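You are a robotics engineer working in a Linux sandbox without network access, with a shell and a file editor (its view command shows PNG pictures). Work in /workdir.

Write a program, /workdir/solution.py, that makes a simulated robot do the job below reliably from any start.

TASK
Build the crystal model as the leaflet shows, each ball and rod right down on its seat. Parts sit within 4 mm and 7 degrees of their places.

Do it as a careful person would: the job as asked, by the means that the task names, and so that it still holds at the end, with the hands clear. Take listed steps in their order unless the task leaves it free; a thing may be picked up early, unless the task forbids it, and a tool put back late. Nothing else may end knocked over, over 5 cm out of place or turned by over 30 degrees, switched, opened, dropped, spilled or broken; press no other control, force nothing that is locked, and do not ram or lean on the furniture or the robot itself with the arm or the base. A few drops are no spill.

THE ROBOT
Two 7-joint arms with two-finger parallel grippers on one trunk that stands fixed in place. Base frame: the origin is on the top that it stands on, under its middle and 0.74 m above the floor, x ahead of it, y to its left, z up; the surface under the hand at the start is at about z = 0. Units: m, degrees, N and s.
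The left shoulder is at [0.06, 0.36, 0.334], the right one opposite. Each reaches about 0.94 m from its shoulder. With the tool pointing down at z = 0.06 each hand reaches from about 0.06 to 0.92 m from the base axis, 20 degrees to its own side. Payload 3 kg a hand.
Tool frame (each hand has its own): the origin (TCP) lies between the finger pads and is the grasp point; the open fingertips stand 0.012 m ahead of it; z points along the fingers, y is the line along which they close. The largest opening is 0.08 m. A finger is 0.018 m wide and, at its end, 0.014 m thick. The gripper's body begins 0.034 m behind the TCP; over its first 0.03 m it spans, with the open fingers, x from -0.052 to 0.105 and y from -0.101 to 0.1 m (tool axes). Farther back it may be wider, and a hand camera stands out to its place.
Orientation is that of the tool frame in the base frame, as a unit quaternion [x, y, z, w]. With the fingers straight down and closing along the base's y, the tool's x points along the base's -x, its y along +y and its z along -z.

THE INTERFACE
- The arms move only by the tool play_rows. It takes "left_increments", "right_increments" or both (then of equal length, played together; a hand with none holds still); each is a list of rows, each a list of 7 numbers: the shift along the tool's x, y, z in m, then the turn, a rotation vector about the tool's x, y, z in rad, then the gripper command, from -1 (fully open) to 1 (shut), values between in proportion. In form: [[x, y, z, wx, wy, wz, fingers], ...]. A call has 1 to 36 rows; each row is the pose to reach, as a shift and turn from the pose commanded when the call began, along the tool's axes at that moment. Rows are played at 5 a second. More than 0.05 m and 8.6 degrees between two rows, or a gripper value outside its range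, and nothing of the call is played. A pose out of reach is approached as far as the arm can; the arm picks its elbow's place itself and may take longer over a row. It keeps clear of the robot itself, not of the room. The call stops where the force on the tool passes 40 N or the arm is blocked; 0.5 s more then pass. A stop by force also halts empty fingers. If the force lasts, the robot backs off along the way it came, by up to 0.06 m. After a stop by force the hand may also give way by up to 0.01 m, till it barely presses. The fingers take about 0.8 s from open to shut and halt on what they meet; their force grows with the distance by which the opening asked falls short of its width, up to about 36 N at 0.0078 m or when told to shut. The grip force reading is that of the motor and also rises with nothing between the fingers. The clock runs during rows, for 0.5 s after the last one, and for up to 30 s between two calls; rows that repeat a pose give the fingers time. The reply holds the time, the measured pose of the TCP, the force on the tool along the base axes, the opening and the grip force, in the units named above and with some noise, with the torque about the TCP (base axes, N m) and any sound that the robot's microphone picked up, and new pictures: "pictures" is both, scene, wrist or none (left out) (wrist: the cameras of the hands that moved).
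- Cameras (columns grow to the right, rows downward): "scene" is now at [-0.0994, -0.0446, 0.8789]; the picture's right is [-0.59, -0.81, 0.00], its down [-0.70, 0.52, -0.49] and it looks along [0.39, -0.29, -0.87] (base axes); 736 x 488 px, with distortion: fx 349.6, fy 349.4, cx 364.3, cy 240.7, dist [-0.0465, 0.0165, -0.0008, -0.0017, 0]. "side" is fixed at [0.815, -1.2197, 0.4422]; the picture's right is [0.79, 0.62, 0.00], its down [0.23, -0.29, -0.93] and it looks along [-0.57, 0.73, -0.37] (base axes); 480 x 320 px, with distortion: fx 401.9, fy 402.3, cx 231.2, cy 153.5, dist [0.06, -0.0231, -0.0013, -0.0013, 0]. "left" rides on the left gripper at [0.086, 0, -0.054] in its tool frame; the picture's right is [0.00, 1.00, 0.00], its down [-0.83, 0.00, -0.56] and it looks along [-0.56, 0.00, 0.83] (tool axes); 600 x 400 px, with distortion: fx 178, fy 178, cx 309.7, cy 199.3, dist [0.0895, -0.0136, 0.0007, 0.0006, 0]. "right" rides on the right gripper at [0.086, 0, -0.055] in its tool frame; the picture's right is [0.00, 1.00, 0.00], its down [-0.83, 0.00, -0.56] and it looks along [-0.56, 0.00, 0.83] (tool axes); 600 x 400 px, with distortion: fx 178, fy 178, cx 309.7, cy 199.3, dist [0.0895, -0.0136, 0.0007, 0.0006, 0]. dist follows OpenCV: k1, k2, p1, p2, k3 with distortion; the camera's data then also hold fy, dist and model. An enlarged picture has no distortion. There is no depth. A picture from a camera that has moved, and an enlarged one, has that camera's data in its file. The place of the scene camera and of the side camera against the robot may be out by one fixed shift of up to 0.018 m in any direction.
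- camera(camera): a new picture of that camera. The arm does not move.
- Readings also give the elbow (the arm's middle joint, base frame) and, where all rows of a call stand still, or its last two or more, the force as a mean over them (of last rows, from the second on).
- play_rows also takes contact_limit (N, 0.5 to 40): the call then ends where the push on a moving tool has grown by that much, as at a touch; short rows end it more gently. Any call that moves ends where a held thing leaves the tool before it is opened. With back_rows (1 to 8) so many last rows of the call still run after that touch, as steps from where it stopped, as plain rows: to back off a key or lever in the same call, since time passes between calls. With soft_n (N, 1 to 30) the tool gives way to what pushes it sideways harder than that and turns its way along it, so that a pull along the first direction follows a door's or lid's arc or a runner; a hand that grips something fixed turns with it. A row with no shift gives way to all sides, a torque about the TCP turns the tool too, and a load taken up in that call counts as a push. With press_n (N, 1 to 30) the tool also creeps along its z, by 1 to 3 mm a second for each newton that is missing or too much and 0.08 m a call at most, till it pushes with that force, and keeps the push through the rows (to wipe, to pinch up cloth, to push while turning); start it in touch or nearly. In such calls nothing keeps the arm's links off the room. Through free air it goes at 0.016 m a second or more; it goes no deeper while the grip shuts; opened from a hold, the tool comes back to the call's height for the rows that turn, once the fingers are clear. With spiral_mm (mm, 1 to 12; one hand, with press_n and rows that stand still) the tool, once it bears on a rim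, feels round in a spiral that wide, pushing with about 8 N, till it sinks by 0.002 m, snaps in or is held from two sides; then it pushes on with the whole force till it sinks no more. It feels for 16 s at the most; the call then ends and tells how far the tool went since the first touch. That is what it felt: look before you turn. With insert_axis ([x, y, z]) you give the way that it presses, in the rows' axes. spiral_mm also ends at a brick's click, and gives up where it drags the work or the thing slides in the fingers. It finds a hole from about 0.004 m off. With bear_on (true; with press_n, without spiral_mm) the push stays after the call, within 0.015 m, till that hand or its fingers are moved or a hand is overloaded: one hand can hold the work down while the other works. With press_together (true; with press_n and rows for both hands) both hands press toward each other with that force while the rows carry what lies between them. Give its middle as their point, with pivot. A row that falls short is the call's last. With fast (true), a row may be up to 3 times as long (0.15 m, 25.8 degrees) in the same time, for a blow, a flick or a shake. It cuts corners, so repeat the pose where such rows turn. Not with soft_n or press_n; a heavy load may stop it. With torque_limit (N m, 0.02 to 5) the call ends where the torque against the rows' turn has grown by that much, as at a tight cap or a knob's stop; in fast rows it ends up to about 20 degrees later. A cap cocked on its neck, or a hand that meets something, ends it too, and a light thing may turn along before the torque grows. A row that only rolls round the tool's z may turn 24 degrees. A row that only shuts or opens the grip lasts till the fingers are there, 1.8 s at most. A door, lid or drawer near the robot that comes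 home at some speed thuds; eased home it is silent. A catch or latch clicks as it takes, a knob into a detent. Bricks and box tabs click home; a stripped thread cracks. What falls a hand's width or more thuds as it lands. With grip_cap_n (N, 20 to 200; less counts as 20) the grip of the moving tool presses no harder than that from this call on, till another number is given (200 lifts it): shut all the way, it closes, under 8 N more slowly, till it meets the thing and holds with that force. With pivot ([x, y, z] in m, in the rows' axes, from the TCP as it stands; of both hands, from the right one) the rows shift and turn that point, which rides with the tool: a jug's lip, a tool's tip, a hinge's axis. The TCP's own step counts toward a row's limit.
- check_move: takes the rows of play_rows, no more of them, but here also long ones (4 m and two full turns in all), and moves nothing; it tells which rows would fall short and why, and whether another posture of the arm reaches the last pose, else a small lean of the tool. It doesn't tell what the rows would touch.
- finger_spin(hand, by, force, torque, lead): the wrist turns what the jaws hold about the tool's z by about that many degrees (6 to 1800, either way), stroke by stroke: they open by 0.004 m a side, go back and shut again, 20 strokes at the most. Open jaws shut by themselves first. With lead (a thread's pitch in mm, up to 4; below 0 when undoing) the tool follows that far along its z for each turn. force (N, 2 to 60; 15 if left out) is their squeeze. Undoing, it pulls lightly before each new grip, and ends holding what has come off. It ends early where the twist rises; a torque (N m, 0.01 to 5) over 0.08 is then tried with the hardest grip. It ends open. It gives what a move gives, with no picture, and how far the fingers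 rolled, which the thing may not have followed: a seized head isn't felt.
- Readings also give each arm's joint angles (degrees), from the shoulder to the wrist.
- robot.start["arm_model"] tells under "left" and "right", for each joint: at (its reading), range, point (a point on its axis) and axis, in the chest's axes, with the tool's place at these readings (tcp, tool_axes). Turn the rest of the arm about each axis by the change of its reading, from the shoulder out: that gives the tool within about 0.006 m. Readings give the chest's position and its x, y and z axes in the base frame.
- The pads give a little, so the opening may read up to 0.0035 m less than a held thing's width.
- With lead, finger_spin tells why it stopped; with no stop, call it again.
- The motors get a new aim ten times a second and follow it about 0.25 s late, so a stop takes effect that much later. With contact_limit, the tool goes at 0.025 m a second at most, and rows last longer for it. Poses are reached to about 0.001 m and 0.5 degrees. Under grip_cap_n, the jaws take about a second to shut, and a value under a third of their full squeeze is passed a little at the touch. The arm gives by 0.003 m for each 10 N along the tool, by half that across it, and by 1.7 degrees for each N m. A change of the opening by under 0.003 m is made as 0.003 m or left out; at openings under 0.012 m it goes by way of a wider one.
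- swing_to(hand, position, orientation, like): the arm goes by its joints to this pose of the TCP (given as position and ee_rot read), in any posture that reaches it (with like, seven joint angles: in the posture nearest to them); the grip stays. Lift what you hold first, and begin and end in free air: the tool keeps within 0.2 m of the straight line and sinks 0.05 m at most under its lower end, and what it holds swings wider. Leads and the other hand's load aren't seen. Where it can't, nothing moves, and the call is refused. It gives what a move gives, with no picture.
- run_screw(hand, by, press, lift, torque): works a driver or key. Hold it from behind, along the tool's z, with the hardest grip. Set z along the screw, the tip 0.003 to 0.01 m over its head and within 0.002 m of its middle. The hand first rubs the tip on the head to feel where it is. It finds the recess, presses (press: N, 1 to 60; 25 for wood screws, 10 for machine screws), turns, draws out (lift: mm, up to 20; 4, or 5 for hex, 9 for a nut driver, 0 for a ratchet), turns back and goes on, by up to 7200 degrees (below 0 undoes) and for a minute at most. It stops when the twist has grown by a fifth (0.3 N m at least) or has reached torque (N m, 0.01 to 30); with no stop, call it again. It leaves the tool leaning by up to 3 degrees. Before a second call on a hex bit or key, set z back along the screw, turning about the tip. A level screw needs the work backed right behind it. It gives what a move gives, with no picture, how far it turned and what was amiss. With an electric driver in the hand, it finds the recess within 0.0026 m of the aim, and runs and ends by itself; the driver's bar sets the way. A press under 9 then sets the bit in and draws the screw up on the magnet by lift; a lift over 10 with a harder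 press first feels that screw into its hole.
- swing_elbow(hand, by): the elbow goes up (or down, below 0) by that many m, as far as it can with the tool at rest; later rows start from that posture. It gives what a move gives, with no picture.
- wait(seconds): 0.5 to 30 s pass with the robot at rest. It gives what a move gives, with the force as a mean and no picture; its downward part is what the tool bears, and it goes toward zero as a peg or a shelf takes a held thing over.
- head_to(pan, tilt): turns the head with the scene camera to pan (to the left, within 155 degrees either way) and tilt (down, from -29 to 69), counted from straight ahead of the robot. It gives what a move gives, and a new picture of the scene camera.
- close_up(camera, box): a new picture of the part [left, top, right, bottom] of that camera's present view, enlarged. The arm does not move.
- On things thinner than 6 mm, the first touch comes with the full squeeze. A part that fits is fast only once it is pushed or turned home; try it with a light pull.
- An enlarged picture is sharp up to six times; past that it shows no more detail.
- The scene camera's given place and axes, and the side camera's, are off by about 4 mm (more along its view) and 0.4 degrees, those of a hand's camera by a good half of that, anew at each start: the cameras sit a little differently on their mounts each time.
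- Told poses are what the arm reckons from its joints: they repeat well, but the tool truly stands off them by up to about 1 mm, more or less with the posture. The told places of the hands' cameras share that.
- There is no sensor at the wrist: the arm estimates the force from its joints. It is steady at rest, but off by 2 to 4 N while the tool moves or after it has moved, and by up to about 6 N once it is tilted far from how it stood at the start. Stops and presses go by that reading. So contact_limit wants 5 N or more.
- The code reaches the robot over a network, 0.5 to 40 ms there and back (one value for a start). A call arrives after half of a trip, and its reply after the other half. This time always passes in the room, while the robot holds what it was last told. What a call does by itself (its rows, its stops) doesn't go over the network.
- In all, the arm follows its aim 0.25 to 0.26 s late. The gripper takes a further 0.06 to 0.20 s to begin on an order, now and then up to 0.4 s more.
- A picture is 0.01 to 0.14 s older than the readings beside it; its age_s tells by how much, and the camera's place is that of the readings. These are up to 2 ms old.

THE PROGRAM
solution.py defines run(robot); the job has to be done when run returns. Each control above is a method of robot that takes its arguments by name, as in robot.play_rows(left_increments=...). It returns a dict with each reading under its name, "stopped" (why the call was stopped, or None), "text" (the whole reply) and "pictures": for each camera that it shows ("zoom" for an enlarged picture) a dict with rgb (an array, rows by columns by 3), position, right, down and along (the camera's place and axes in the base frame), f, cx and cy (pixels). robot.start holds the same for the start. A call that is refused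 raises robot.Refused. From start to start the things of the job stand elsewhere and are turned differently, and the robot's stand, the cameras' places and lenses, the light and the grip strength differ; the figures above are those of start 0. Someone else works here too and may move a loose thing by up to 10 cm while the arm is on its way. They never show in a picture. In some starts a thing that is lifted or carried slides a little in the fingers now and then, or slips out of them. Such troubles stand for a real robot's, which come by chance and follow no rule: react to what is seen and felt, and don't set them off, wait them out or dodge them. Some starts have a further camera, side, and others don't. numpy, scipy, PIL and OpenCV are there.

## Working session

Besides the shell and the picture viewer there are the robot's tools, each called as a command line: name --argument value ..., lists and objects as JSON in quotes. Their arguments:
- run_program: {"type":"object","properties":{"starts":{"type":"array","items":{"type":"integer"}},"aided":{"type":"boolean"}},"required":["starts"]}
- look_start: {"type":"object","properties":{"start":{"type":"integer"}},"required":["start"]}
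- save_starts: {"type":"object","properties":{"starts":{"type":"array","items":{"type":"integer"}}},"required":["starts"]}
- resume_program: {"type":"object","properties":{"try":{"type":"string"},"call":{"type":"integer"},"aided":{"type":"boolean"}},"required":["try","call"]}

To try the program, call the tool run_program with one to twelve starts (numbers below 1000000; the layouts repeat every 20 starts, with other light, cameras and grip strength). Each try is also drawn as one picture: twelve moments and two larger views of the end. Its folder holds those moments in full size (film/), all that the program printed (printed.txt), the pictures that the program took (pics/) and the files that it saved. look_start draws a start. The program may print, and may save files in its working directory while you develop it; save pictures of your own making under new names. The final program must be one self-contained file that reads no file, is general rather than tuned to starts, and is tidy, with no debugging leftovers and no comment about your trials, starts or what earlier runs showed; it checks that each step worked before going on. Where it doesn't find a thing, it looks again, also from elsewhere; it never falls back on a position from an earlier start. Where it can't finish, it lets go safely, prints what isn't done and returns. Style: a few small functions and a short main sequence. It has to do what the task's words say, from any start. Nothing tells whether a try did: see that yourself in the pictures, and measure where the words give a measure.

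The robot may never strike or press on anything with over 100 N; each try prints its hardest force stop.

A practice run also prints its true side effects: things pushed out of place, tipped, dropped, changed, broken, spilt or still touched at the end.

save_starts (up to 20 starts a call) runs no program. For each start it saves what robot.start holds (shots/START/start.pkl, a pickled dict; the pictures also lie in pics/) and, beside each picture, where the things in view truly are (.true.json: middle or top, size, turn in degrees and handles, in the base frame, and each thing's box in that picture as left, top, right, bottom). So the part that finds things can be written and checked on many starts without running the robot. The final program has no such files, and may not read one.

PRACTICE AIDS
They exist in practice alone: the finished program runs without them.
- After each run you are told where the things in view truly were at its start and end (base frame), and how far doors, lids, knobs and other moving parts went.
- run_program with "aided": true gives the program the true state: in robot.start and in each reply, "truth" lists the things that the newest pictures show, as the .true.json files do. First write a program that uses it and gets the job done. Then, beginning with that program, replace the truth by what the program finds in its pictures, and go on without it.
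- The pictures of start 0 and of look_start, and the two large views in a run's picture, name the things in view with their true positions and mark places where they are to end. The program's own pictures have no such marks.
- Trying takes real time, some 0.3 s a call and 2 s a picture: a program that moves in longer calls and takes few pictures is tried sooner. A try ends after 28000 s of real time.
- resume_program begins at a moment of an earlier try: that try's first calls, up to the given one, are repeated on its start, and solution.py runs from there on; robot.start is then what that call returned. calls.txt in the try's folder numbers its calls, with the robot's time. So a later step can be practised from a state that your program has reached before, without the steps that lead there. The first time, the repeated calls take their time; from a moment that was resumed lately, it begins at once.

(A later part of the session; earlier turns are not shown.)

```bash
cd /workdir; python3 dev/sum.py 022 | cut -c1-330; ls runs/022_start40 runs/022_start40/film
```

```text
022_start40 elb -0.07  |S ?#6 gr re gr gr gr ce st st st st co(18.4,0.9) ?#114 ?#119 ?#124 ?#129 ?#134 ?#139 ?#144 ?#149 ?#154 ?#159 
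   [ 459  523.6] (18.3,17.6,17.1,7.0,inf) TROUBLE in put : the corner rod did not go onto its seat
   ?#164 ?#167 
   [ 473  534.7] TROUBLE in put : the corner rod has swung in the fingers
   ?#170 
   [ 480  543.6] TROUBLE in carry : the corner rod cannot be brought to a seat as it is held
   [ 512  595.9] #172 SHAFTS cpu 3.1 corner rod (209.2 -770.5 22.0) tilt 81 head 23
   #173 S {} built 11 ['corner rod (209.2 -770.5 22.0) tilt 81 head 23 ']
   [ 518  617.4] #174 SHAFTS cpu 0.1 corner rod (211.3 -768.8 24.3) tilt 79 head 23
   ?#177 ?#180 ?#185 ?#190 ?#195 co(19.0,1.8) ?#203 co co fr ?#232 ?#239 gr(3.0) re gr gr gr |S 
   [ 819  938.2] TROUBLE in take : no stemmed ball was found that can be brought to its seat
   |S 
   [ 844  991.5] END cpu 245
022_start41 elb -0.06  
   #2 S {} built 0 ['stemmed ball (332.6 -55.0 13.4) tilt 79 head 24 ']
   [  42   78.6] #3 SECOND stemmed ball (331.4 -56.0 11.3) tilt 84 head 27
   gr re gr gr gr ce st st st st co co co co fr gr re gr gr gr |S 
   [ 619  711.9] END cpu 84
022_start42 elb -0.07  |S gr gr re gr gr ce st st st st co co co co fr gr gr re gr gr |S 
   [ 609  698.3] END cpu 85
022_start43 elb -0.07  |S gr gr re gr ?#38 gr ce st st st st(10.9,10.6,1.3) co 
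   [ 376  437.1] TROUBLE in carry : the corner rod slipped out of the fingers
   [ 403  466.4] #119 SHAFTS cpu 3.9 corner rod (389.5 -395.3 5.6) tilt 90 head 133
   #120 S {} built 11 ['corner rod (389.5 -395.3 5.6) tilt 90 head 133 ']
   [ 412  490.0] #121 SHAFTS cpu 0.1 corner rod (391.4 -398.0 5.6) tilt 90 head 133
   co co co fr ?#162 gr gr re 
   [ 624  732.9] TROUBLE in take : the green ball slipped out of the fingers
   |S gr gr |S 
   [ 719  845.7] END cpu 117
022_start44 elb -0.07  |S gr gr re gr gr ?#52 ce st st st st co co co co fr gr gr ?#166 
   [ 546  637.3] (7.3) TROUBLE in put : the red ball has swung in the fingers
   re gr gr |S 
   [ 632  733.7] END cpu 105
022_start45 elb -0.07  |S gr gr re gr gr ce st st st st co co co co fr gr gr re gr gr |S 
   [ 609  718.9] END cpu 92
022_start46 elb -0.07  |S gr gr re gr gr ce st st st st co co co ?#132 co fr gr gr re gr gr(2.8) |S 
   [ 610  707.1] END cpu 90
022_start47 elb -0.05  |S ?#10 gr gr re gr gr ce st ?#74 st st st co co co co fr gr gr re ?#171 gr gr |S 
   [ 616  706.5] END cpu 87
022_start48 elb -0.07  |S 
   [  34   61.0] TROUBLE in take : the green ball is not where it was
   |S gr gr re gr gr ce st ?#75 st st st ?#107 co co co ?#139 co 
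   [ 472  522.4] TROUBLE in carry : the frame cannot be brought to a seat as it is held
   [ 478  524.3] TROUBLE in carry : the frame cannot be brought to a seat as it is held
   [ 484  526.2] TROUBLE in carry : the frame cannot be brought to a seat as it is held
   |S fr gr gr re gr gr |S 
   [ 690  753.5] END cpu 126
022_start49 elb -0.06  |S gr gr re gr gr ce st st st st(11.2,11.7,0.8) co co co co fr gr gr re gr gr |S 
   [ 629  695.8] END cpu 89
022_start50 elb -0.06  |S gr gr re gr gr ce st ?#65 st ?#84 st(8.5,3.1) st co co co co fr gr gr 
   [ 545  590.5] TROUBLE in carry : the red ball slipped out of the fingers
   |S re ?#182 gr 
   [ 628  692.1] TROUBLE in carry : the green ball slipped out of the fingers
   |S 
   [ 661  732.0] TROUBLE in carry : the green ball slipped out of the fingers
   |S gr |S 
   [ 727  801.4] END cpu 105
022_start51 elb -0.09  |S gr re gr gr gr ce ?#62 st(6.3,1.9) st st st 
   [ 331  371.1] TROUBLE in take : the corner rod slipped out of the fingers
   |S co co co 
   [ 453  506.3] TROUBLE in take : the corner rod slipped out of the fingers
   |S co fr gr re gr gr gr |S 
   [ 690  774.5] END cpu 108
runs/022_start40:
calls.txt
film
film.png
log.txt
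pics
printed.txt
rec.pkl
solution.py

runs/022_start40/film:
00_0s.png
01_56s.png
02_81s.png
03_122s.png
04_176s.png
05_228s.png
06_324s.png
07_403s.png
08_562s.png
09_780s.png
10_866s.png
11_992s.png
```

```bash
cd /workdir; ls; wc -l src/*; cat dev/mk.sh; cat dev/sab.json
```

```text
__pycache__
dev
pics
runs
shots
solution.py
src
start0
sv
tmp
  257 src/a_shapes.py
  195 src/b_vision.py
  272 src/c_find.py
  217 src/d_arm.py
  128 src/e_plan.py
  463 src/f_job.py
 1532 total
#!/bin/bash
cd /workdir; cat src/*.py > solution.py; [ "$1" = clean ] || python3 -c "print(open('dev/wrap.py').read().replace('@SAB@',open('dev/sab.json').read()))" >> solution.py; python3 -m py_compile solution.py && wc -l solution.py
{}
```

```bash
cd /workdir; cat src/a_shapes.py src/b_vision.py
```

```text
"""Build the barium titanate model of the leaflet with the right arm and its hand camera.

Every thing is a known shape whose pose is fitted to its outline in enlarged pictures. The same shapes serve to
choose grips and ways that touch nothing else. Units are m, degrees and N; poses are in the robot's base frame.
"""
import itertools
from contextlib import suppress
from dataclasses import dataclass, field

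import cv2
import numpy as np
from scipy.spatial import cKDTree
from scipy.spatial.transform import Rotation as Rot

UP = np.array([0.0, 0.0, 1.0])


# ---------------------------------------------------------------- geometry

def norm(v):
    return np.linalg.norm(v, axis=-1)


def unit(v):
    return v / np.maximum(norm(v), 1e-12)[..., None]


def turn(axis, degrees):
    return Rot.from_euler(axis, degrees, degrees=True).as_matrix()


def angle(a, b):
    return np.degrees(np.arctan2(norm(np.cross(a, b)), np.sum(a * b, axis=-1)))


def heading(v):
    return np.degrees(np.arctan2(v[..., 1], v[..., 0]))


def align(a, b):
    """The smallest rotation that takes direction a to direction b."""
    return Rot.from_rotvec(unit(np.cross(a, b) + [1e-9, 0, 0]) * np.radians(angle(a, b))).as_matrix()


def directions(step):
    """Directions about that many degrees apart, all round."""
    k = np.arange(int(41253 / step ** 2)) + 0.5
    z = 1 - 2 * k / len(k)
    return np.vstack([UP, np.c_[np.sqrt(1 - z * z) * np.cos(2.39996 * k), np.sqrt(1 - z * z) * np.sin(2.39996 * k), z]])


def spokes(ways, n):
    """n directions square to each of these ways."""
    first = unit(np.cross(ways, [0.3, 0.9, 0.1]))
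    return np.stack([np.cos(a) * first + np.sin(a) * np.cross(ways, first) for a in np.arange(n) * 2 * np.pi / n], -2)


def lathe(profile, at=(0, 0), n=24):
    a = np.linspace(0, 2 * np.pi, n, endpoint=False)
    return np.vstack([np.c_[at[0] + r * np.cos(a), at[1] + r * np.sin(a), np.full(n, z)] for r, z in profile])


def globe(r, half):
    latitude = np.linspace(-1, 1, 25) * np.arcsin(half / r)
    return lathe(zip(r * np.cos(latitude), r * np.sin(latitude)), n=48)


def block(low, high):
    return np.array(list(itertools.product(*zip(low, high))), float)


def beads(a, b, r, step=0.006):
    """A row of spheres (x, y, z, radius) from a to b."""
    n = int(norm(np.subtract(b, a)) / step) + 2
    return np.c_[np.linspace(a, b, n), np.full(n, r)]


# ---------------------------------------------------------------- the kit

@dataclass
class Shape:
    solids: list                # convex point clouds, each with its tone
    marks: list                 # flat figures, each with its tone and the way it faces along z
    beads: np.ndarray           # spheres that fill it, to keep clear of
    width: float = 0.0          # between the fingers
    foot: float = 0.0           # from its origin down to the end that goes onto the seat
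    hold: float = 0.0           # from its origin up to where it is gripped
    colour: str = ''
    radius: float = 0.0         # of its ball
    stems: tuple = ()           # spans along z of bare shaft
    box: np.ndarray = None      # the low and high corner of a slab


def ball_shape(colour, r, flat=None):
    """A ball; one that is flat at this distance from its middle has a bore."""
    mouths = [(lathe([(0.0038, s * 0.0155)]), 'bore', s) for s in (1, -1) if flat]
    return Shape([(globe(r, flat or r), colour)], mouths, np.array([[0, 0, 0, r]]), 2 * r, flat or r, 0, colour, r)


def rod_shape(low, high, tips, colour='', r=0.0, hold=0.0):
    """A shaft from low to high with thinner tips of the given lengths, and maybe a ball at its origin."""
    solids, shoulders = [(lathe([(0.005, low), (0.005, high)]), 'metal')], []
    for end, tip in zip((low, high), (-tips[0], tips[1])):
        if tip:
            profile = [(0.0035, end), (0.0035, end + tip - np.sign(tip) * 0.001), (0.0025, end + tip)]
            solids.append((lathe(profile), 'metal'))
            shoulders += [(lathe([(0.005, end)]), 'metal', np.sign(tip))] * bool(hold)
    filling = beads([0, 0, low - tips[0] + 0.005], [0, 0, high + tips[1] - 0.005], 0.005)
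    if r:
        solids.append((globe(r, r), colour))
        filling = np.vstack([filling, [0, 0, 0, r]])
    stems = [(a, b) for a, b in ((low, -r), (r, high)) if b - a > 0.02]
    return Shape(solids, shoulders, filling, 0.01 if hold else 2 * r, tips[0] - low, hold, colour, r, stems)


def slab_shape(x, y, top, tone, holes=(), solids=(), filling=()):
    rim = np.array([(-x, -y, top), (x, -y, top), (x, y, top), (-x, y, top)])
    marks = [(rim, tone, 1)] + [(lathe([(0.004, top)], at), 'dark', 1) for at in holes]
    filling = np.vstack([beads(rim[i - 1], rim[i], -0.002, 0.012) for i in range(4)] + list(filling))
    return Shape(list(solids), marks, filling, box=np.array([(-x, -y, 0), (x, y, top)]))


def base_plate():
    pegs = [lathe([(0.0035, 0.024), (0.0035, 0.035), (0.0025, 0.036)], at) for at in CORNERS + MIDDLE]
    collars = [lathe([(0.0075, BASE_TOP), (0.0075, 0.024)], at) for at in CORNERS + MIDDLE]
    return slab_shape(0.1, 0.1, BASE_TOP, 'light', EDGES, [(cloud, 'metal') for cloud in pegs + collars],
                [[[*at, z, 0.005] for at in CORNERS + MIDDLE for z in (0.025, 0.031)]])


def square_frame():
    ends = [(CORNERS[i - 1], CORNERS[i]) for i in range(4)]
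    bars = [block([*np.minimum(a, b) - 0.0037, -0.0036], [*np.maximum(a, b) + 0.0037, 0.0036]) for a, b in ends]
    eyes = [lathe([(0.0095, -0.0039), (0.0095, 0.0039)], at) for at in CORNERS]
    filling = [beads([*a, 0], [*b, 0], 0.0055) for a, b in ends] + [[[*at, 0, 0.01] for at in CORNERS]]
    return Shape([(cloud, 'metal') for cloud in bars + eyes], [], np.vstack(filling), 0.008, 0.004)


CORNERS = [(0.07, 0.07), (-0.07, 0.07), (-0.07, -0.07), (0.07, -0.07)]
EDGES = [(0.07, 0), (0, 0.07), (-0.07, 0), (0, -0.07)]
MIDDLE = [(0, 0)]
RACK_HOLES = [(x, y) for x in (-0.06, 0.06) for y in (-0.09, -0.03, 0.03, 0.09)] + MIDDLE
PLATES = ('base', 'rack', 'tray')
BASE_TOP, RACK_TOP, TRAY_TOP = 0.022, 0.025, 0.008
SHAPES = {
    'green': ball_shape('green', 0.019),
    'red': ball_shape('red', 0.018),
    'blue': ball_shape('blue', 0.013),
    'green ball': ball_shape('green', 0.019, 0.0165),
    'red ball': ball_shape('red', 0.018, 0.0165),
    'stemmed ball': rod_shape(-0.089, 0, (0.012, 0), 'red', 0.018),
    'centre rod': rod_shape(-0.0535, 0.0535, (0.014, 0.014), 'blue', 0.013, hold=0.041),
    'corner rod': rod_shape(-0.0495, 0.0495, (0.018, 0.018), hold=0.039),
    'frame': square_frame(),
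    'base': base_plate(),
    'rack': slab_shape(0.09, 0.12, RACK_TOP, 'light', RACK_HOLES),
    'tray': slab_shape(0.145, 0.135, TRAY_TOP, 'wood',
                 filling=[beads((-0.14, y, 0.013), (0.02, y, 0.013), 0.004) for y in (-0.045, 0.045)]),
    'leaflet': slab_shape(0.14, 0.3, 0.1, 'light'),
}


@dataclass(frozen=True)
class Seat:
    kind: str
    spot: tuple                 # of the seated part's origin, in the axes of its plate
    depth: float                # how far the part sinks from its first touch
    plate: str


def seats(kind, spots, z, depth, plate='base'):
    return [Seat(kind, (*at, z), depth, plate) for at in spots]


LEAFLET = [
    seats('green ball', CORNERS, 0.0405, 0.012) + seats('red ball', MIDDLE, 0.0405, 0.012),
    seats('centre rod', MIDDLE, 0.1105, 0.014),
    seats('stemmed ball', EDGES, 0.111, 0.012),
    seats('corner rod', CORNERS, 0.1065, 0.018),
    seats('frame', MIDDLE, 0.16, 0.018),
    seats('green ball', CORNERS, 0.1805, 0.01) + seats('red ball', MIDDLE, 0.1805, 0.014),
]
SPARE = [                       # where a part can be set down on the way
    *seats('stemmed ball', RACK_HOLES, 0.114, 0.012, 'rack'), *seats('corner rod', RACK_HOLES, 0.0745, 0.018, 'rack'),
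    *seats('centre rod', RACK_HOLES, 0.0785, 0.014, 'rack'),
    *seats('frame', [(-0.058, 0)], 0.021, 0.008, 'tray')]


@dataclass(eq=False)
class Thing:
    kind: str
    p: np.ndarray
    R: np.ndarray = field(default_factory=lambda: np.eye(3))

    @property
    def shape(self):
        return SHAPES[self.kind]

    @property
    def axis(self):
        return self.R[:, 2]

    def at(self, local):
        return self.p + np.asarray(local) @ self.R.T

    def local(self, points):
        return (points - self.p) @ self.R

    def beads(self):
        return np.c_[self.at(self.shape.beads[:, :3]), self.shape.beads[:, 3]]

    def moved(self, p, R=np.eye(3)):
        """The same thing, carried along by a frame at p with axes R."""
        return Thing(self.kind, p + R @ self.p, R @ self.R)

    def turned(self, R):
        return Thing(self.kind, self.p, R @ self.R)

    def copy(self):
        return self.turned(np.eye(3))

    def seen_from(self, p, R):
        return Thing(self.kind, (self.p - p) @ R, R.T @ self.R)


def extent(thing, margin=0.008):
    spheres = thing.beads()
    return block(np.min(spheres[:, :3] - spheres[:, 3:], axis=0) - margin,
                 np.max(spheres[:, :3] + spheres[:, 3:], axis=0) + margin)


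def box_distance(points, box):
    return norm(np.maximum(np.maximum(box[0] - points, points - box[1]), 0))


def distances(a, b):
    """For each bead of the first thing, its room from the second; below 0 where it cuts into that."""
    own, other = a.beads(), b.beads()
    room = np.min(norm(own[:, None, :3] - other[:, :3]) - other[:, 3], axis=1)
    if b.shape.box is not None:
        room = np.minimum(room, box_distance(b.local(own[:, :3]), b.shape.box))
    return room - own[:, 3]


def distance(a, b):
    return distances(a, b).min()


def hand_boxes(gap):
    """The gripper in its own axes, as pairs of low and high corners; the fingers come first."""
    w = gap / 2
    fingers = [((-0.009, w, -0.008), (0.009, w + 0.014, 0.012)), ((-0.011, w, -0.034), (0.011, w + 0.027, -0.008))]
    fingers += [((a[0], -b[1], a[2]), (b[0], -a[1], b[2])) for a, b in fingers]
    return np.array(fingers + [
        ((-0.023, -0.103, -0.05), (0.023, 0.103, -0.034)), ((-0.027, -0.103, -0.07), (0.027, 0.103, -0.05)),
        ((-0.032, -0.103, -0.115), (0.032, 0.103, -0.07)), ((-0.053, -0.017, -0.086), (-0.029, 0.017, -0.043)),
        ((0.074, -0.014, -0.083), (0.11, 0.014, -0.047)), ((0.03, -0.01, -0.098), (0.08, 0.01, -0.066)),
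        ((-0.045, -0.09, -0.165), (0.045, 0.045, -0.105)), ((-0.06, -0.06, -0.29), (0.06, 0.06, -0.165))])


# ---------------------------------------------------------------- pictures

# Weights of log red, green and blue that give more on a surface of that tone than beside it.
TINTS = {'green': (-0.5, 1, -0.5), 'red': (1, -1, 0), 'blue': (-0.5, -0.5, 1), 'wood': (1, -0.5, -0.5),
         'light': (1, 0, 0), 'dark': (-0.4, -0.4, -0.2), 'metal': (0, 0, 0), 'bore': (0, 0, 0)}
STEEL = (0.2, -1, 0.8)          # likewise for steel against the mat and the plates, whatever the shadows and highlights
CHROMA = {'green': (-0.6, -0.42), 'red': (1.0, -0.08), 'blue': (-0.35, 0.53)}      # log red/green, log blue/green


def camera_pose(picture):
    axes = np.array([picture[k] for k in ('right', 'down', 'along')]).T
    return np.array(picture['position']), Rot.from_matrix(axes).as_matrix()


class View:
    """An undistorted picture. mount corrects the camera's told place: a shift and a turn in its own axes."""

    def __init__(self, picture, mount, fingers=()):
        soft = cv2.GaussianBlur(picture['rgb'].astype('f4'), (0, 0), 0.8)
        self.root, self.log = np.sqrt(soft), np.log(soft + 4)
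        steel = cv2.GaussianBlur(self.log @ np.float32(STEEL), (0, 0), 1.0)
        self.steel = np.maximum(steel, np.percentile(steel[::8, ::8], 40)).astype('f4')
        self.size = np.array(soft.shape[1::-1])
        self.f, self.centre = picture['f'], np.array([picture['cx'], picture['cy']])
        self.told, self.fingers = camera_pose(picture), fingers
        self.remount(mount)

    def remount(self, mount):
        self.p = self.told[0] + self.told[1] @ mount[:3]
        self.R = self.told[1] @ Rot.from_rotvec(mount[3:]).as_matrix()

    def project(self, points):
        q = (points - self.p) @ self.R
        depth = np.maximum(q[..., 2], 0.005)
        return self.centre + self.f * q[..., :2] / depth[..., None], depth

    def rays(self, uv):
        return unit(np.c_[(uv - self.centre) / self.f, np.ones(len(uv))]) @ self.R.T

    def shows(self, uv, margin=3):
        return np.all((uv >= margin) & (uv <= self.size - 1 - margin), axis=-1)

    def tint(self, tone):
        return self.log @ np.float32(TINTS[tone])

    def patches(self, colour):
        chroma = self.log[..., ::2] - self.log[..., 1:2] + [0, 0.08]
        a, b = np.array(CHROMA[colour]) / norm(np.array(CHROMA[colour])) ** 2
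        return (chroma @ [a, b] - 0.6 * np.abs(chroma @ [-b, a]) > 0.48).astype('u1')

    def sample(self, image, uv):
        flat = uv.reshape(-1, 2).astype('f4')
        grid = np.resize(flat, (len(flat) // 1000 + 1, 1000, 2))
        values = cv2.remap(image, grid, None, cv2.INTER_LINEAR, borderMode=cv2.BORDER_REPLICATE)
        return values.reshape(-1, *image.shape[2:])[:len(flat)].reshape(uv.shape[:-1] + image.shape[2:])

    def hull(self, cloud):
        """The corners of a convex cloud's outline, in space and in the picture."""
        uv = self.project(cloud)[0]
        corners = cv2.convexHull(uv.astype('f4'), returnPoints=False).ravel()
        return cloud[corners], uv[corners]

    def cover(self, things):
        """A test of which points of a thing show in the picture, with these things and the fingers in the way.
        Points that are to show alone must have none of the things behind them either."""
        nearest, owner = np.full(self.size[::-1], 9.0, 'f4'), np.full(self.size[::-1], -2, 'f4')
        clouds = [(i, t.at(cloud)) for i, t in enumerate(things) for cloud, _ in t.shape.solids]
        clouds = [(self.project(c)[1].min(), i, c) for i, c in clouds + [(-2, cloud) for cloud in self.fingers]]
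        for depth, i, cloud in sorted((c for c in clouds if c[0] > 0.01), key=lambda c: -c[0]):
            corners = np.round(self.hull(cloud)[1]).astype('i4')
            for image, value in ((nearest, float(depth)), (owner, i)):
                cv2.polylines(cv2.fillConvexPoly(image, corners, value), [corners], True, value, 4)
        slabs = [t for t in things if t.kind in ('base', 'rack')]

        def seen(thing, points, alone=False):
            uv, depth = self.project(points)
            u, v = np.moveaxis(np.clip(np.round(uv), 0, self.size - 1).astype(int), -1, 0)
            own = owner[v, u] == (things.index(thing) if thing in things else -1)
            clear = self.shows(uv) & (own | (nearest[v, u] > (8 if alone else depth)))
            for slab in slabs:
                eye, q, (x, y, top) = slab.local(self.p), slab.local(points), slab.shape.box[1]
                crossing = eye + (q - eye) * (eye[2] - top) / np.maximum(eye[2] - q[..., 2:], 1e-6)
                clear &= (q[..., 2] > top - 0.001) | np.any(np.abs(crossing[..., :2]) > (x, y), axis=-1)
            return clear

        return seen

    def contrast(self, uv, normal, span):
        """How plainly an edge across the normal shows within span of each point, from 0 to 1."""
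        along = normal[..., ::-1] * [1, -1]
        across, beside = (norm(self.sample(self.root, uv + span * d) - self.sample(self.root, uv - span * d))
                          for d in (normal, along))
        plain = np.maximum(across - beside, 0)
        return plain / (plain + 0.6)

    def edges(self, uv, normal, reach, tints):
        """How far along its normal the likeliest edge lies from each point, and its strength."""
        t = np.arange(-np.ceil(reach) - 1, np.ceil(reach) + 1.1, 0.5)
        lines = uv[:, None] + t[:, None] * normal[:, None]
        along = (normal[:, ::-1] * [1, -1])[:, None]
        profile = sum(self.sample(self.root, lines + k * along) for k in (-1.5, 0, 1.5)) / 3
        slope = profile[:, 2:] - profile[:, :-2]
        strength = norm(slope) * (np.sum(slope / (profile[:, 1:-1] + 1) * tints[:, None], axis=2) <= 0)
        before, here, after = strength[:, :-2], strength[:, 1:-1], strength[:, 2:]
        merit = (here >= before) * (here > after) * here / (here + 0.8) * np.exp(-(t[2:-2] / reach) ** 2)
        best = np.arange(len(uv)), merit.argmax(axis=1)
        bend = np.maximum(2 * here[best] - before[best] - after[best], 1e-6)
        offset = t[2:-2][best[1]] + np.clip(0.25 * (after[best] - before[best]) / bend, -0.25, 0.25)
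        return offset, here[best] * (merit[best] > 0)


def within(polygon, uv, margin=0.0):
    sides = unit(np.roll(polygon, -1, axis=0) - polygon)[:, ::-1] * [1, -1]
    return np.max(uv @ sides.T - np.sum(sides * polygon, axis=1), axis=1) < margin


def outline(view, thing, seen):
    """Rows for the visible points of a thing's outline and marks: place, normal in the picture, tone and piece."""
    shape, rows = thing.shape, [np.zeros((0, 7))]
    hulls = [(cloud[:, 2].mean(), view.hull(thing.at(cloud))[1]) for cloud, _ in shape.solids]
    for i, (cloud, tone, side) in enumerate([(*solid, 0) for solid in shape.solids] + shape.marks):
        if side and shape.box is None and side * unit(view.p - thing.at(cloud[0])) @ thing.axis < 0.3:
            continue
        points, corners = view.hull(thing.at(cloud))
        depth = view.project(points)[1]
        if depth.max() < 0.02 or np.any(corners.min(axis=0) > view.size) or np.any(corners.max(axis=0) < 0):
            continue
        sides = np.roll(points, -1, axis=0) - points
        ends = np.r_[0, np.cumsum(norm(sides))]
        s = np.linspace(0, ends[-1], int(np.clip(ends[-1] * view.f / depth.mean() / 4, 16, 300)), endpoint=False)
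        k = np.searchsorted(ends, s, 'right') - 1
        P = points[k] + (s - ends[k])[:, None] * unit(sides)[k]
        uv, keep = view.project(P)[0], seen(thing, P)
        for j, (z, hull) in enumerate(hulls):
            if j != i and side * (z - cloud[0, 2]) >= 0:
                keep &= ~within(hull, uv, 1.0)
        normal = unit(view.project(P + 0.001 * unit(sides)[k])[0] - uv)[:, ::-1] * [1, -1]
        rows.append(np.c_[P, normal, np.tile([list(TINTS).index(tone), i], (len(P), 1))][keep])
    return np.vstack(rows)


def edge_equations(view, things, seen, reach, near):
    """For each outline point: its edge's offset and the reach in pixels, its weight, piece, and how motions shift it."""
    rows = np.vstack([outline(view, thing, seen) + np.eye(7)[6] * 100 * i for i, thing in enumerate(things)])
    if near is not None:
        rows = rows[norm(rows[:, :3] - near) < 0.026]
    if len(rows) < 8:
        return None
    P, normal, tones = rows[:, :3], rows[:, 3:5], np.eye(len(TINTS))[rows[:, 5].astype(int)]
    uv, depth = view.project(P)
    zoom, piece = view.f / depth, rows[:, 6].astype(int)
    reach = max(1.5, reach * np.median(zoom))
    offset, strength = view.edges(uv, normal, reach, tones @ list(TINTS.values()))
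    weight = np.clip(strength / 0.3 - 0.5, 0, 1) * 15 / (np.bincount(piece)[piece] + 30) / (0.16 + (0.00015 * zoom) ** 2)
    slant = np.sum((uv - view.centre) * normal, axis=1) / view.f
    push = (np.c_[normal, -slant] * zoom[:, None]) @ view.R.T
    effect = np.c_[push, np.cross(P - things[0].p, push), -push @ view.R, -np.cross(P - view.p, push) @ view.R,
                   tones * zoom[:, None]]
    return offset, np.full(len(P), reach), weight, piece, effect


def fit(things, views, scene, shift, twist, reach=0.003, axes=np.eye(3), mount=None, near=None):
    """Move things, as one body, onto their edges in the views; return the share of their outline that lies on one.

    shift (m) and twist (degrees) tell how far they may be off along and about the axes. A given mount is refined too.
    Where near is given, only the outline close to that point counts. The edges of each tone may all lie a little
    inside or outside, as shiny rims do. In the share, small pieces count almost as much as large ones.
    """
    covers = [view.cover(scene) for view in views]
    spread = np.r_[np.ones(3) * shift, np.ones(3) * np.radians(twist),
                   np.repeat([0.0025, 0.004], 3) * (mount is not None), np.full(len(TINTS), 0.00015)]
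    scale = np.diag(spread)
    scale[:6, :6] = np.kron(np.eye(2), axes) * spread[:6]
    total = 0 * spread
    for width in np.geomspace(reach, 0.0004, 7):
        found = [e for e in (edge_equations(v, things, seen, width, near) for v, seen in zip(views, covers)) if e]
        if not found:
            return 0.0
        offset, pixels, weight, piece, effect = (np.concatenate(column) for column in zip(*found))
        effect, step = effect @ scale, 0 * spread
        for _ in range(6):
            miss = offset - effect @ step
            w = weight / (1 + (miss / (0.35 * pixels)) ** 2) ** 2
            step = np.linalg.solve(effect.T * w @ effect + np.eye(len(step)), effect.T * w @ offset - total)
        total[:12], motion = total[:12] + step[:12], scale @ step
        pivot, R = things[0].p, Rot.from_rotvec(motion[3:6]).as_matrix()
        for thing in things:
            thing.p, thing.R = pivot + motion[:3] + R @ (thing.p - pivot), R @ thing.R
        if mount is not None:
            mount += motion[6:12]
            for view in views:
                view.remount(mount)
    return np.average((weight > 0) & (np.abs(miss) < 0.6 * pixels), weights=1 / (np.bincount(piece)[piece] + 20))
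```

```bash
cd /workdir; cat src/c_find.py
```

```text
# ---------------------------------------------------------------- finding things

AREA = np.array([[0.02, -1.16], [0.66, 0.1]])       # the part of the table that is searched
CELL = 0.002
WAYS = directions(2)


def contours(mask):
    return cv2.findContours(mask, cv2.RETR_EXTERNAL, cv2.CHAIN_APPROX_NONE)[0]


def ball_sights(view, colour):
    """The direction and angular radius of each round patch of that colour."""
    mask, sights = view.patches(colour), []
    for contour in contours(mask) if colour == 'blue' else ():      # its shaft cuts into the blue ball's patch
        cv2.fillConvexPoly(mask, cv2.convexHull(contour), 1)
    for contour in contours(mask):
        area, rim = cv2.contourArea(contour), view.rays(contour[view.shows(contour, 1)].astype(float))
        if area < 50 or len(rim) < 20:
            continue
        inside = cv2.distanceTransform(cv2.drawContours(0 * mask, [contour], 0, 1, -1), cv2.DIST_L2, 5)
        while inside.max() > max(4, 0.1 * np.sqrt(area)):
            _, size, _, peak = cv2.minMaxLoc(inside)
            cv2.circle(inside, peak, int(1.5 * size), 0, -1)
            way = view.rays(np.array([peak], float))[0]
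            radius = np.percentile(angle(rim, way), 100 * min(0.7, 3 * size / len(rim)))
            for slack in (0.3, 0.2, 0.12, 0.08, 0.07, 0.07):
                near = np.abs(angle(rim, way) - radius) < slack * radius
                if near.sum() > 8:
                    plane = np.linalg.lstsq(rim[near], np.ones(near.sum()), rcond=None)[0]
                    way, radius = unit(plane), np.degrees(np.arccos(min(1 - 1e-9, 1 / norm(plane))))
            sectors = np.unique(np.argmax(rim[near] @ spokes(way, 24).T, axis=1))
            if len(sectors) > 11 and all(angle(way, w) > 0.5 * r for w, r in sights):
                sights.append((way, 1.04 * radius + np.degrees(1 / view.f)))      # a ball's rim mirrors its surroundings
    return sights


def find_balls(views, colour):
    """Where balls of that colour are, each seen in at least two views."""
    shape = SHAPES[colour]
    sights = [(v, way, shape.radius / np.sin(np.radians(radius)))
              for v in views for way, radius in ball_sights(v, colour)]
    if not sights:
        return []
    eyes, ways, ranges = (np.array(column) for column in zip(*[(v.p, way, far) for v, way, far in sights]))
    guesses = []
    for i, j in itertools.combinations(range(len(sights)), 2):
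        if norm(eyes[i] - eyes[j]) > 0.03 and angle(ways[i], ways[j]) > 6:
            s, t = np.linalg.lstsq(np.c_[ways[i], -ways[j]], eyes[j] - eyes[i], rcond=None)[0]
            p = (eyes[i] + s * ways[i] + eyes[j] + t * ways[j]) / 2
            misfit = np.hypot(norm(np.cross(p - eyes, ways)) / 0.004, (norm(p - eyes) / ranges - 1) / 0.11)
            if max(misfit[i], misfit[j]) < 1 and 0.005 < p[2] < 0.215:
                guesses.append((np.maximum(1 - misfit ** 2, 0), p, [i, j]))
    found, free = [], np.ones(len(sights), bool)
    for votes, p, pair in sorted(guesses, key=lambda g: -g[0].sum()):
        if free[pair].all() and all(norm(p - t.p) > 1.5 * shape.radius for t in found):
            free &= votes == 0
            found.append(Thing(colour, p))
    return found


def aloft(points, scene):
    """Which points lie above the table and the plates."""
    outside = [box_distance(t.local(points + 0.003 * UP), t.shape.box) > 0 for t in scene if t.kind in PLATES]
    return np.all([points[..., 2] > -0.003] + outside, axis=0)


def showing(views, points):
    return [view for view in views if view.shows(view.project(points)[0]).any()]


def shaft_contrast(views, scene, a, b):
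    """How plainly both sides of a shaft show, for each pair of end points a and b."""
    points = a[:, None] + np.linspace(0.04, 0.96, 12)[:, None] * (b - a)[:, None]
    total, count = np.zeros(len(a)), 4
    for view in showing(views, points):
        side = 0.005 * unit(np.cross((b - a)[:, None], points - view.p))
        left, right = view.project(points + side)[0], view.project(points - side)[0]
        width, normal = norm(left - right), unit(left - right)
        seen = view.cover(scene)(None, points) & (norm(left[:, :1] - left[:, -1:]) > 2 * width)
        span = np.maximum(0.12 * width, 1.2)[..., None]
        plain = np.sqrt(view.contrast(left, normal, span) * view.contrast(right, normal, span))
        total, count = total + np.sum(seen * plain, axis=1), count + seen.sum(axis=1)
    return total / count


def aim_stem(part, views, scene, ways):
    """The rod turned about its ball to those of these ways that the views bear out best."""
    scene, guesses = scene + [Thing(part.shape.colour, part.p)], []
    merit = np.mean([shaft_contrast(views, scene, part.p + low * ways, part.p + high * ways)
                     for low, high in part.shape.stems], axis=0)
    for _ in range(5):
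        way = ways[merit.argmax()]
        merit[angle(ways, way) < 5] = -1
        guesses.append(part.turned(align(part.axis, way)))
    return guesses


def steel_judge(views, scene):
    """A function that tells how plainly a lying shaft shows by its tint, from 0 to 1, for each pair of end points."""
    covers = {view: view.cover(scene) for view in views}

    def plainness(ends):
        spans = np.diff(ends, axis=1)
        points = ends[:, :1] + np.linspace(0.01, 0.99, 14)[:, None] * spans
        total, count = np.zeros(len(ends)), 1 + 0.8 * len(views)
        for view in showing(views, points):
            side = np.cross(unit(spans), unit(points - view.p))
            tints = [view.sample(view.steel, view.project(points + r * unit(side))[0]) for r in (-0.007, -0.002, 0.002, 0.007)]
            rise = np.maximum(np.minimum(*tints[1:3]) - np.maximum(*tints[::3]), 0)
            seen = covers[view](None, points, alone=True) * norm(side) ** 2
            total, count = total + np.sum(seen * np.tanh(rise / 0.045), axis=1), count + seen.sum(axis=1)
        return total / count * aloft(points - 0.005 * UP, scene).mean(axis=1)

    return plainness


def steel_spots(views, scene):
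    """Points low over the table at which most views show a narrow patch of steel that the scene doesn't explain."""
    (x0, y0), (x1, y1) = AREA
    grid = np.mgrid[x0:x1:0.005, y0:y1:0.005, 0.007:0.1:0.005].reshape(3, -1).T
    grid, total, count = grid[aloft(grid, scene)], 0, 1
    for view in views:
        ridges = cv2.morphologyEx(view.steel, cv2.MORPH_TOPHAT, np.ones((int(view.f / 20),) * 2))
        seen = view.cover(scene)(None, grid, alone=True)
        total, count = total + seen * (view.sample(ridges, view.project(grid)[0]) > 0.045), count + seen
    return grid[total > 0.55 * count]


def rod_ends(middles, ways):
    return middles[..., None, :] + SHAPES['corner rod'].foot * np.stack([-ways, ways], axis=-2)


def hone_rod(ends, plainness):
    """The ends of a corner rod, moved to where it shows best nearby."""
    scatter = np.random.default_rng(0).normal(size=(500, 2, 2)) * (np.arange(500) > 0)[:, None, None]
    for spread in np.geomspace(0.006, 0.0005, 7):
        tries = ends + spread * scatter @ spokes(unit(ends[1] - ends[0]), 4)[:2]
        a, b = tries[plainness(tries).argmax()]
        tries = rod_ends((a + b) / 2 + np.linspace(-8, 8, 61)[:, None] * spread * unit(b - a), unit(b - a))
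        ends = tries[plainness(tries).argmax()]
    return ends


def find_rod(views, scene, near=None):
    """The plainest corner rod that lies or leans anywhere, or near the given one; or None."""
    plainness, honed = steel_judge(views, scene), []
    if near:
        guesses = rod_ends(near.p[None], near.axis)
    else:
        spots = steel_spots(views, scene)
        a, b = spots[np.random.default_rng(0).permutation(cKDTree(spots).query_pairs(0.1, output_type='ndarray'))[:30000].T]
        guesses = rod_ends((a + b) / 2, unit(a - b))[norm(a - b) > 0.03]
    guesses = guesses[np.argsort(-plainness(guesses))]
    while len(guesses) and len(honed) < 5:
        honed.append(hone_rod(guesses[0], plainness))
        guesses = guesses[norm(guesses.mean(axis=1) - guesses[0].mean(axis=0)) > 0.02]
    merit = plainness(np.reshape(honed, (-1, 2, 3)))
    if merit.max(initial=0) < 0.5:
        return None
    a, b = sorted(honed[merit.argmax()], key=lambda end: end[2])
    rod = Thing('corner rod', (a + b) / 2, align(UP, b - a))
    sunk = (rod.moved(-drop * UP) for drop in np.arange(0.003, -0.005, -0.0005))     # it seems higher than it is
    return next((t for t in sunk if aloft(t.beads()[:, :3] - 0.008 * UP, scene).all()), rod)


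def bore_contrast(part, views, scene, ways, held):
    """How plainly the mouth of a ball's bore shows, for each of these ways that the bore may run.
    It is dark, unless the ball is held up and something pale shows through."""
    total, count, around, colour = 0, 0.7, spokes(ways, 8), part.shape.colour
    for view in views:
        glow = np.dstack([view.log[..., 1 if colour == 'green' else 0], view.tint(colour)])
        facing = ways @ unit(view.p - part.p)
        mouth = part.p + 0.0158 * np.sign(facing)[:, None] * ways
        seen = np.clip((np.abs(facing) - 0.3) / 0.3, 0, 1) * view.cover(scene + [part])(part, mouth)
        inner, outer = (view.sample(glow, view.project(mouth[:, None] + r * around)[0]) for r in (0.0022, 0.0058))
        darker, paler = np.moveaxis(outer - inner, -1, 0)
        plain = np.clip(np.sort(darker + 0.7 * held * np.maximum(paler, 0), axis=1)[:, :6], -0.5, 0.8).mean(axis=1)
        total, count = total + seen * plain, count + seen
    return total / count


def aim_bore(part, views, scene, ways, held=False):
    """The ball turned to the one of these ways in which its bore shows best, and how well it does."""
    merit = bore_contrast(part, views, scene, ways, held)
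    return part.turned(align(part.axis, ways[merit.argmax()])), merit.max()


def identify(ball, views, scene):
    """The part that a coloured ball belongs to, as it lies among the other things of the scene; or None."""
    if fit([ball], views, scene + [ball], 0.003, 0) < 0.3:
        return None
    upright = Thing({'green': 'green ball', 'red': 'red ball', 'blue': 'centre rod'}[ball.kind], ball.p)
    if not upright.shape.stems:
        bored, plain = aim_bore(upright, views, scene, WAYS[WAYS[:, 2] >= 0])
        if plain > 0.15 or ball.kind == 'green':
            part = upright if angle(bored.axis, UP) < 12 else bored
            fit([part], views, scene + [part], 0.002, 4 * (part is bored))
            return part
        upright.kind = 'stemmed ball'
    tips = ball.p - upright.shape.foot * WAYS
    resting = aloft(tips, scene) & (tips[:, 2] < 0.065) & (WAYS[:, 2] > (-0.3 if ball.kind == 'red' else 0))
    guesses = aim_stem(upright, views, scene, WAYS[resting]) if resting.any() else []
    shares = {guess: fit([guess], views, scene + [guess], 0.002, 4) for guess in guesses}
    if tips[0, 2] > -0.004:
        shares[upright] = fit([upright], views, scene + [upright], 0.002, 0) + 0.08
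    return max(shares, key=shares.get, default=None)


def plan_edges(views, z, tone):
    """The edges of that tone as they lie in the level plane at height z: a map of capped gradients."""
    x, y = (np.arange(low, high, CELL) for low, high in AREA.T)
    grid = np.stack([*np.meshgrid(x, y), np.full((len(y), len(x)), z)], axis=-1)
    total, count = 0, 0.5
    for view in views:
        uv = view.project(grid)[0]
        plan = cv2.GaussianBlur(view.sample(view.tint(tone), uv), (0, 0), 0.8)
        slope = np.dstack(np.gradient(plan)[::-1])
        seen = view.shows(uv, 6)[..., None]
        total, count = total + seen * slope / (norm(slope)[..., None] + 0.03), count + seen
    return (total / count).astype('f4')


def square_guesses(edges, rectangles, count=3):
    """The best places and turns for nested rectangles (half length, half width, 1 if the tone lies inside else -1)."""
    half = int(max(np.hypot(x, y) for x, y, _ in rectangles) / CELL) + 2
    padded = cv2.copyMakeBorder(edges, half, half, half, half, cv2.BORDER_CONSTANT)
    best, yaws = np.zeros(edges.shape[:2]), np.zeros(edges.shape[:2])
    for yaw in np.arange(0, 90 if rectangles[0][0] == rectangles[0][1] else 180, 2.0):
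        template, R = np.zeros((2 * half + 1, 2 * half + 1, 2), 'f4'), turn('z', yaw)[:2, :2]
        for x, y, sign in rectangles:
            corners = np.array([(-x, -y), (x, -y), (x, y), (-x, y)]) @ R.T / CELL + half
            for a, b in zip(corners, np.roll(corners, -1, axis=0)):
                u, v = np.round(np.linspace(a, b, 200)).astype(int).T
                template[v, u] = sign * unit(b - a)[::-1] * [-1, 1]
        merit = cv2.matchTemplate(padded, template, cv2.TM_CCORR) / np.sum(template ** 2)
        best, yaws = np.maximum(best, merit), np.where(merit > best, yaw, yaws)
    for _ in range(count):
        _, _, _, (u, v) = cv2.minMaxLoc(best)
        yield AREA[0] + CELL * np.array([u, v]), yaws[v, u]
        cv2.circle(best, (u, v), 4, 0, -1)


def find_square(views, kind, scene, known=None):
    """Find the base, the rack or the tray, first where it is known to have stood; or None."""
    def match(plate):
        return fit([plate], views, scene, (0.004, 0.004, 0.0007), (0, 0, 2), 0.005)

    if known and match(known) > 0.5:
        return known
    rim, tone, _ = SHAPES[kind].marks[0]
    guesses = [Thing(kind, np.r_[xy, 0], turn('z', (yaw + 90) % 180 - 90))
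               for xy, yaw in square_guesses(plan_edges(views, rim[2, 2], tone), [(*rim[2, :2], 1)])]
    shares = {guess: match(guess) for guess in guesses + [known] * bool(known)}
    return max((guess for guess in shares if shares[guess] > 0.35), key=shares.get, default=None)


def find_frame(views, scene):
    """Find the frame on its rails, or else lying level or aslant at another height; or None."""
    found = []
    for z in (0.021, 0.004, 0.012, 0.03, 0.04, 0.05, 0.135, 0.15, 0.16, 0.17, 0.18):
        for xy, yaw in square_guesses(plan_edges(views, z + 0.002, 'dark'), [(0.074, 0.074, 1), (0.066, 0.066, -1)], 2):
            frame = Thing('frame', np.r_[xy, z], turn('z', yaw))
            tilt = 5 if found else 0.05
            share = [fit([frame], views, scene, (0.004, 0.004, tilt / 500), (tilt, tilt, 2), r) for r in (0.008, 0.003)][-1]
            if share > (0.75 if found else 0.6):
                return frame
            found.append((share, frame))
    share, frame = max(found, key=lambda pair: pair[0])
    return frame if share > 0.5 else None
```

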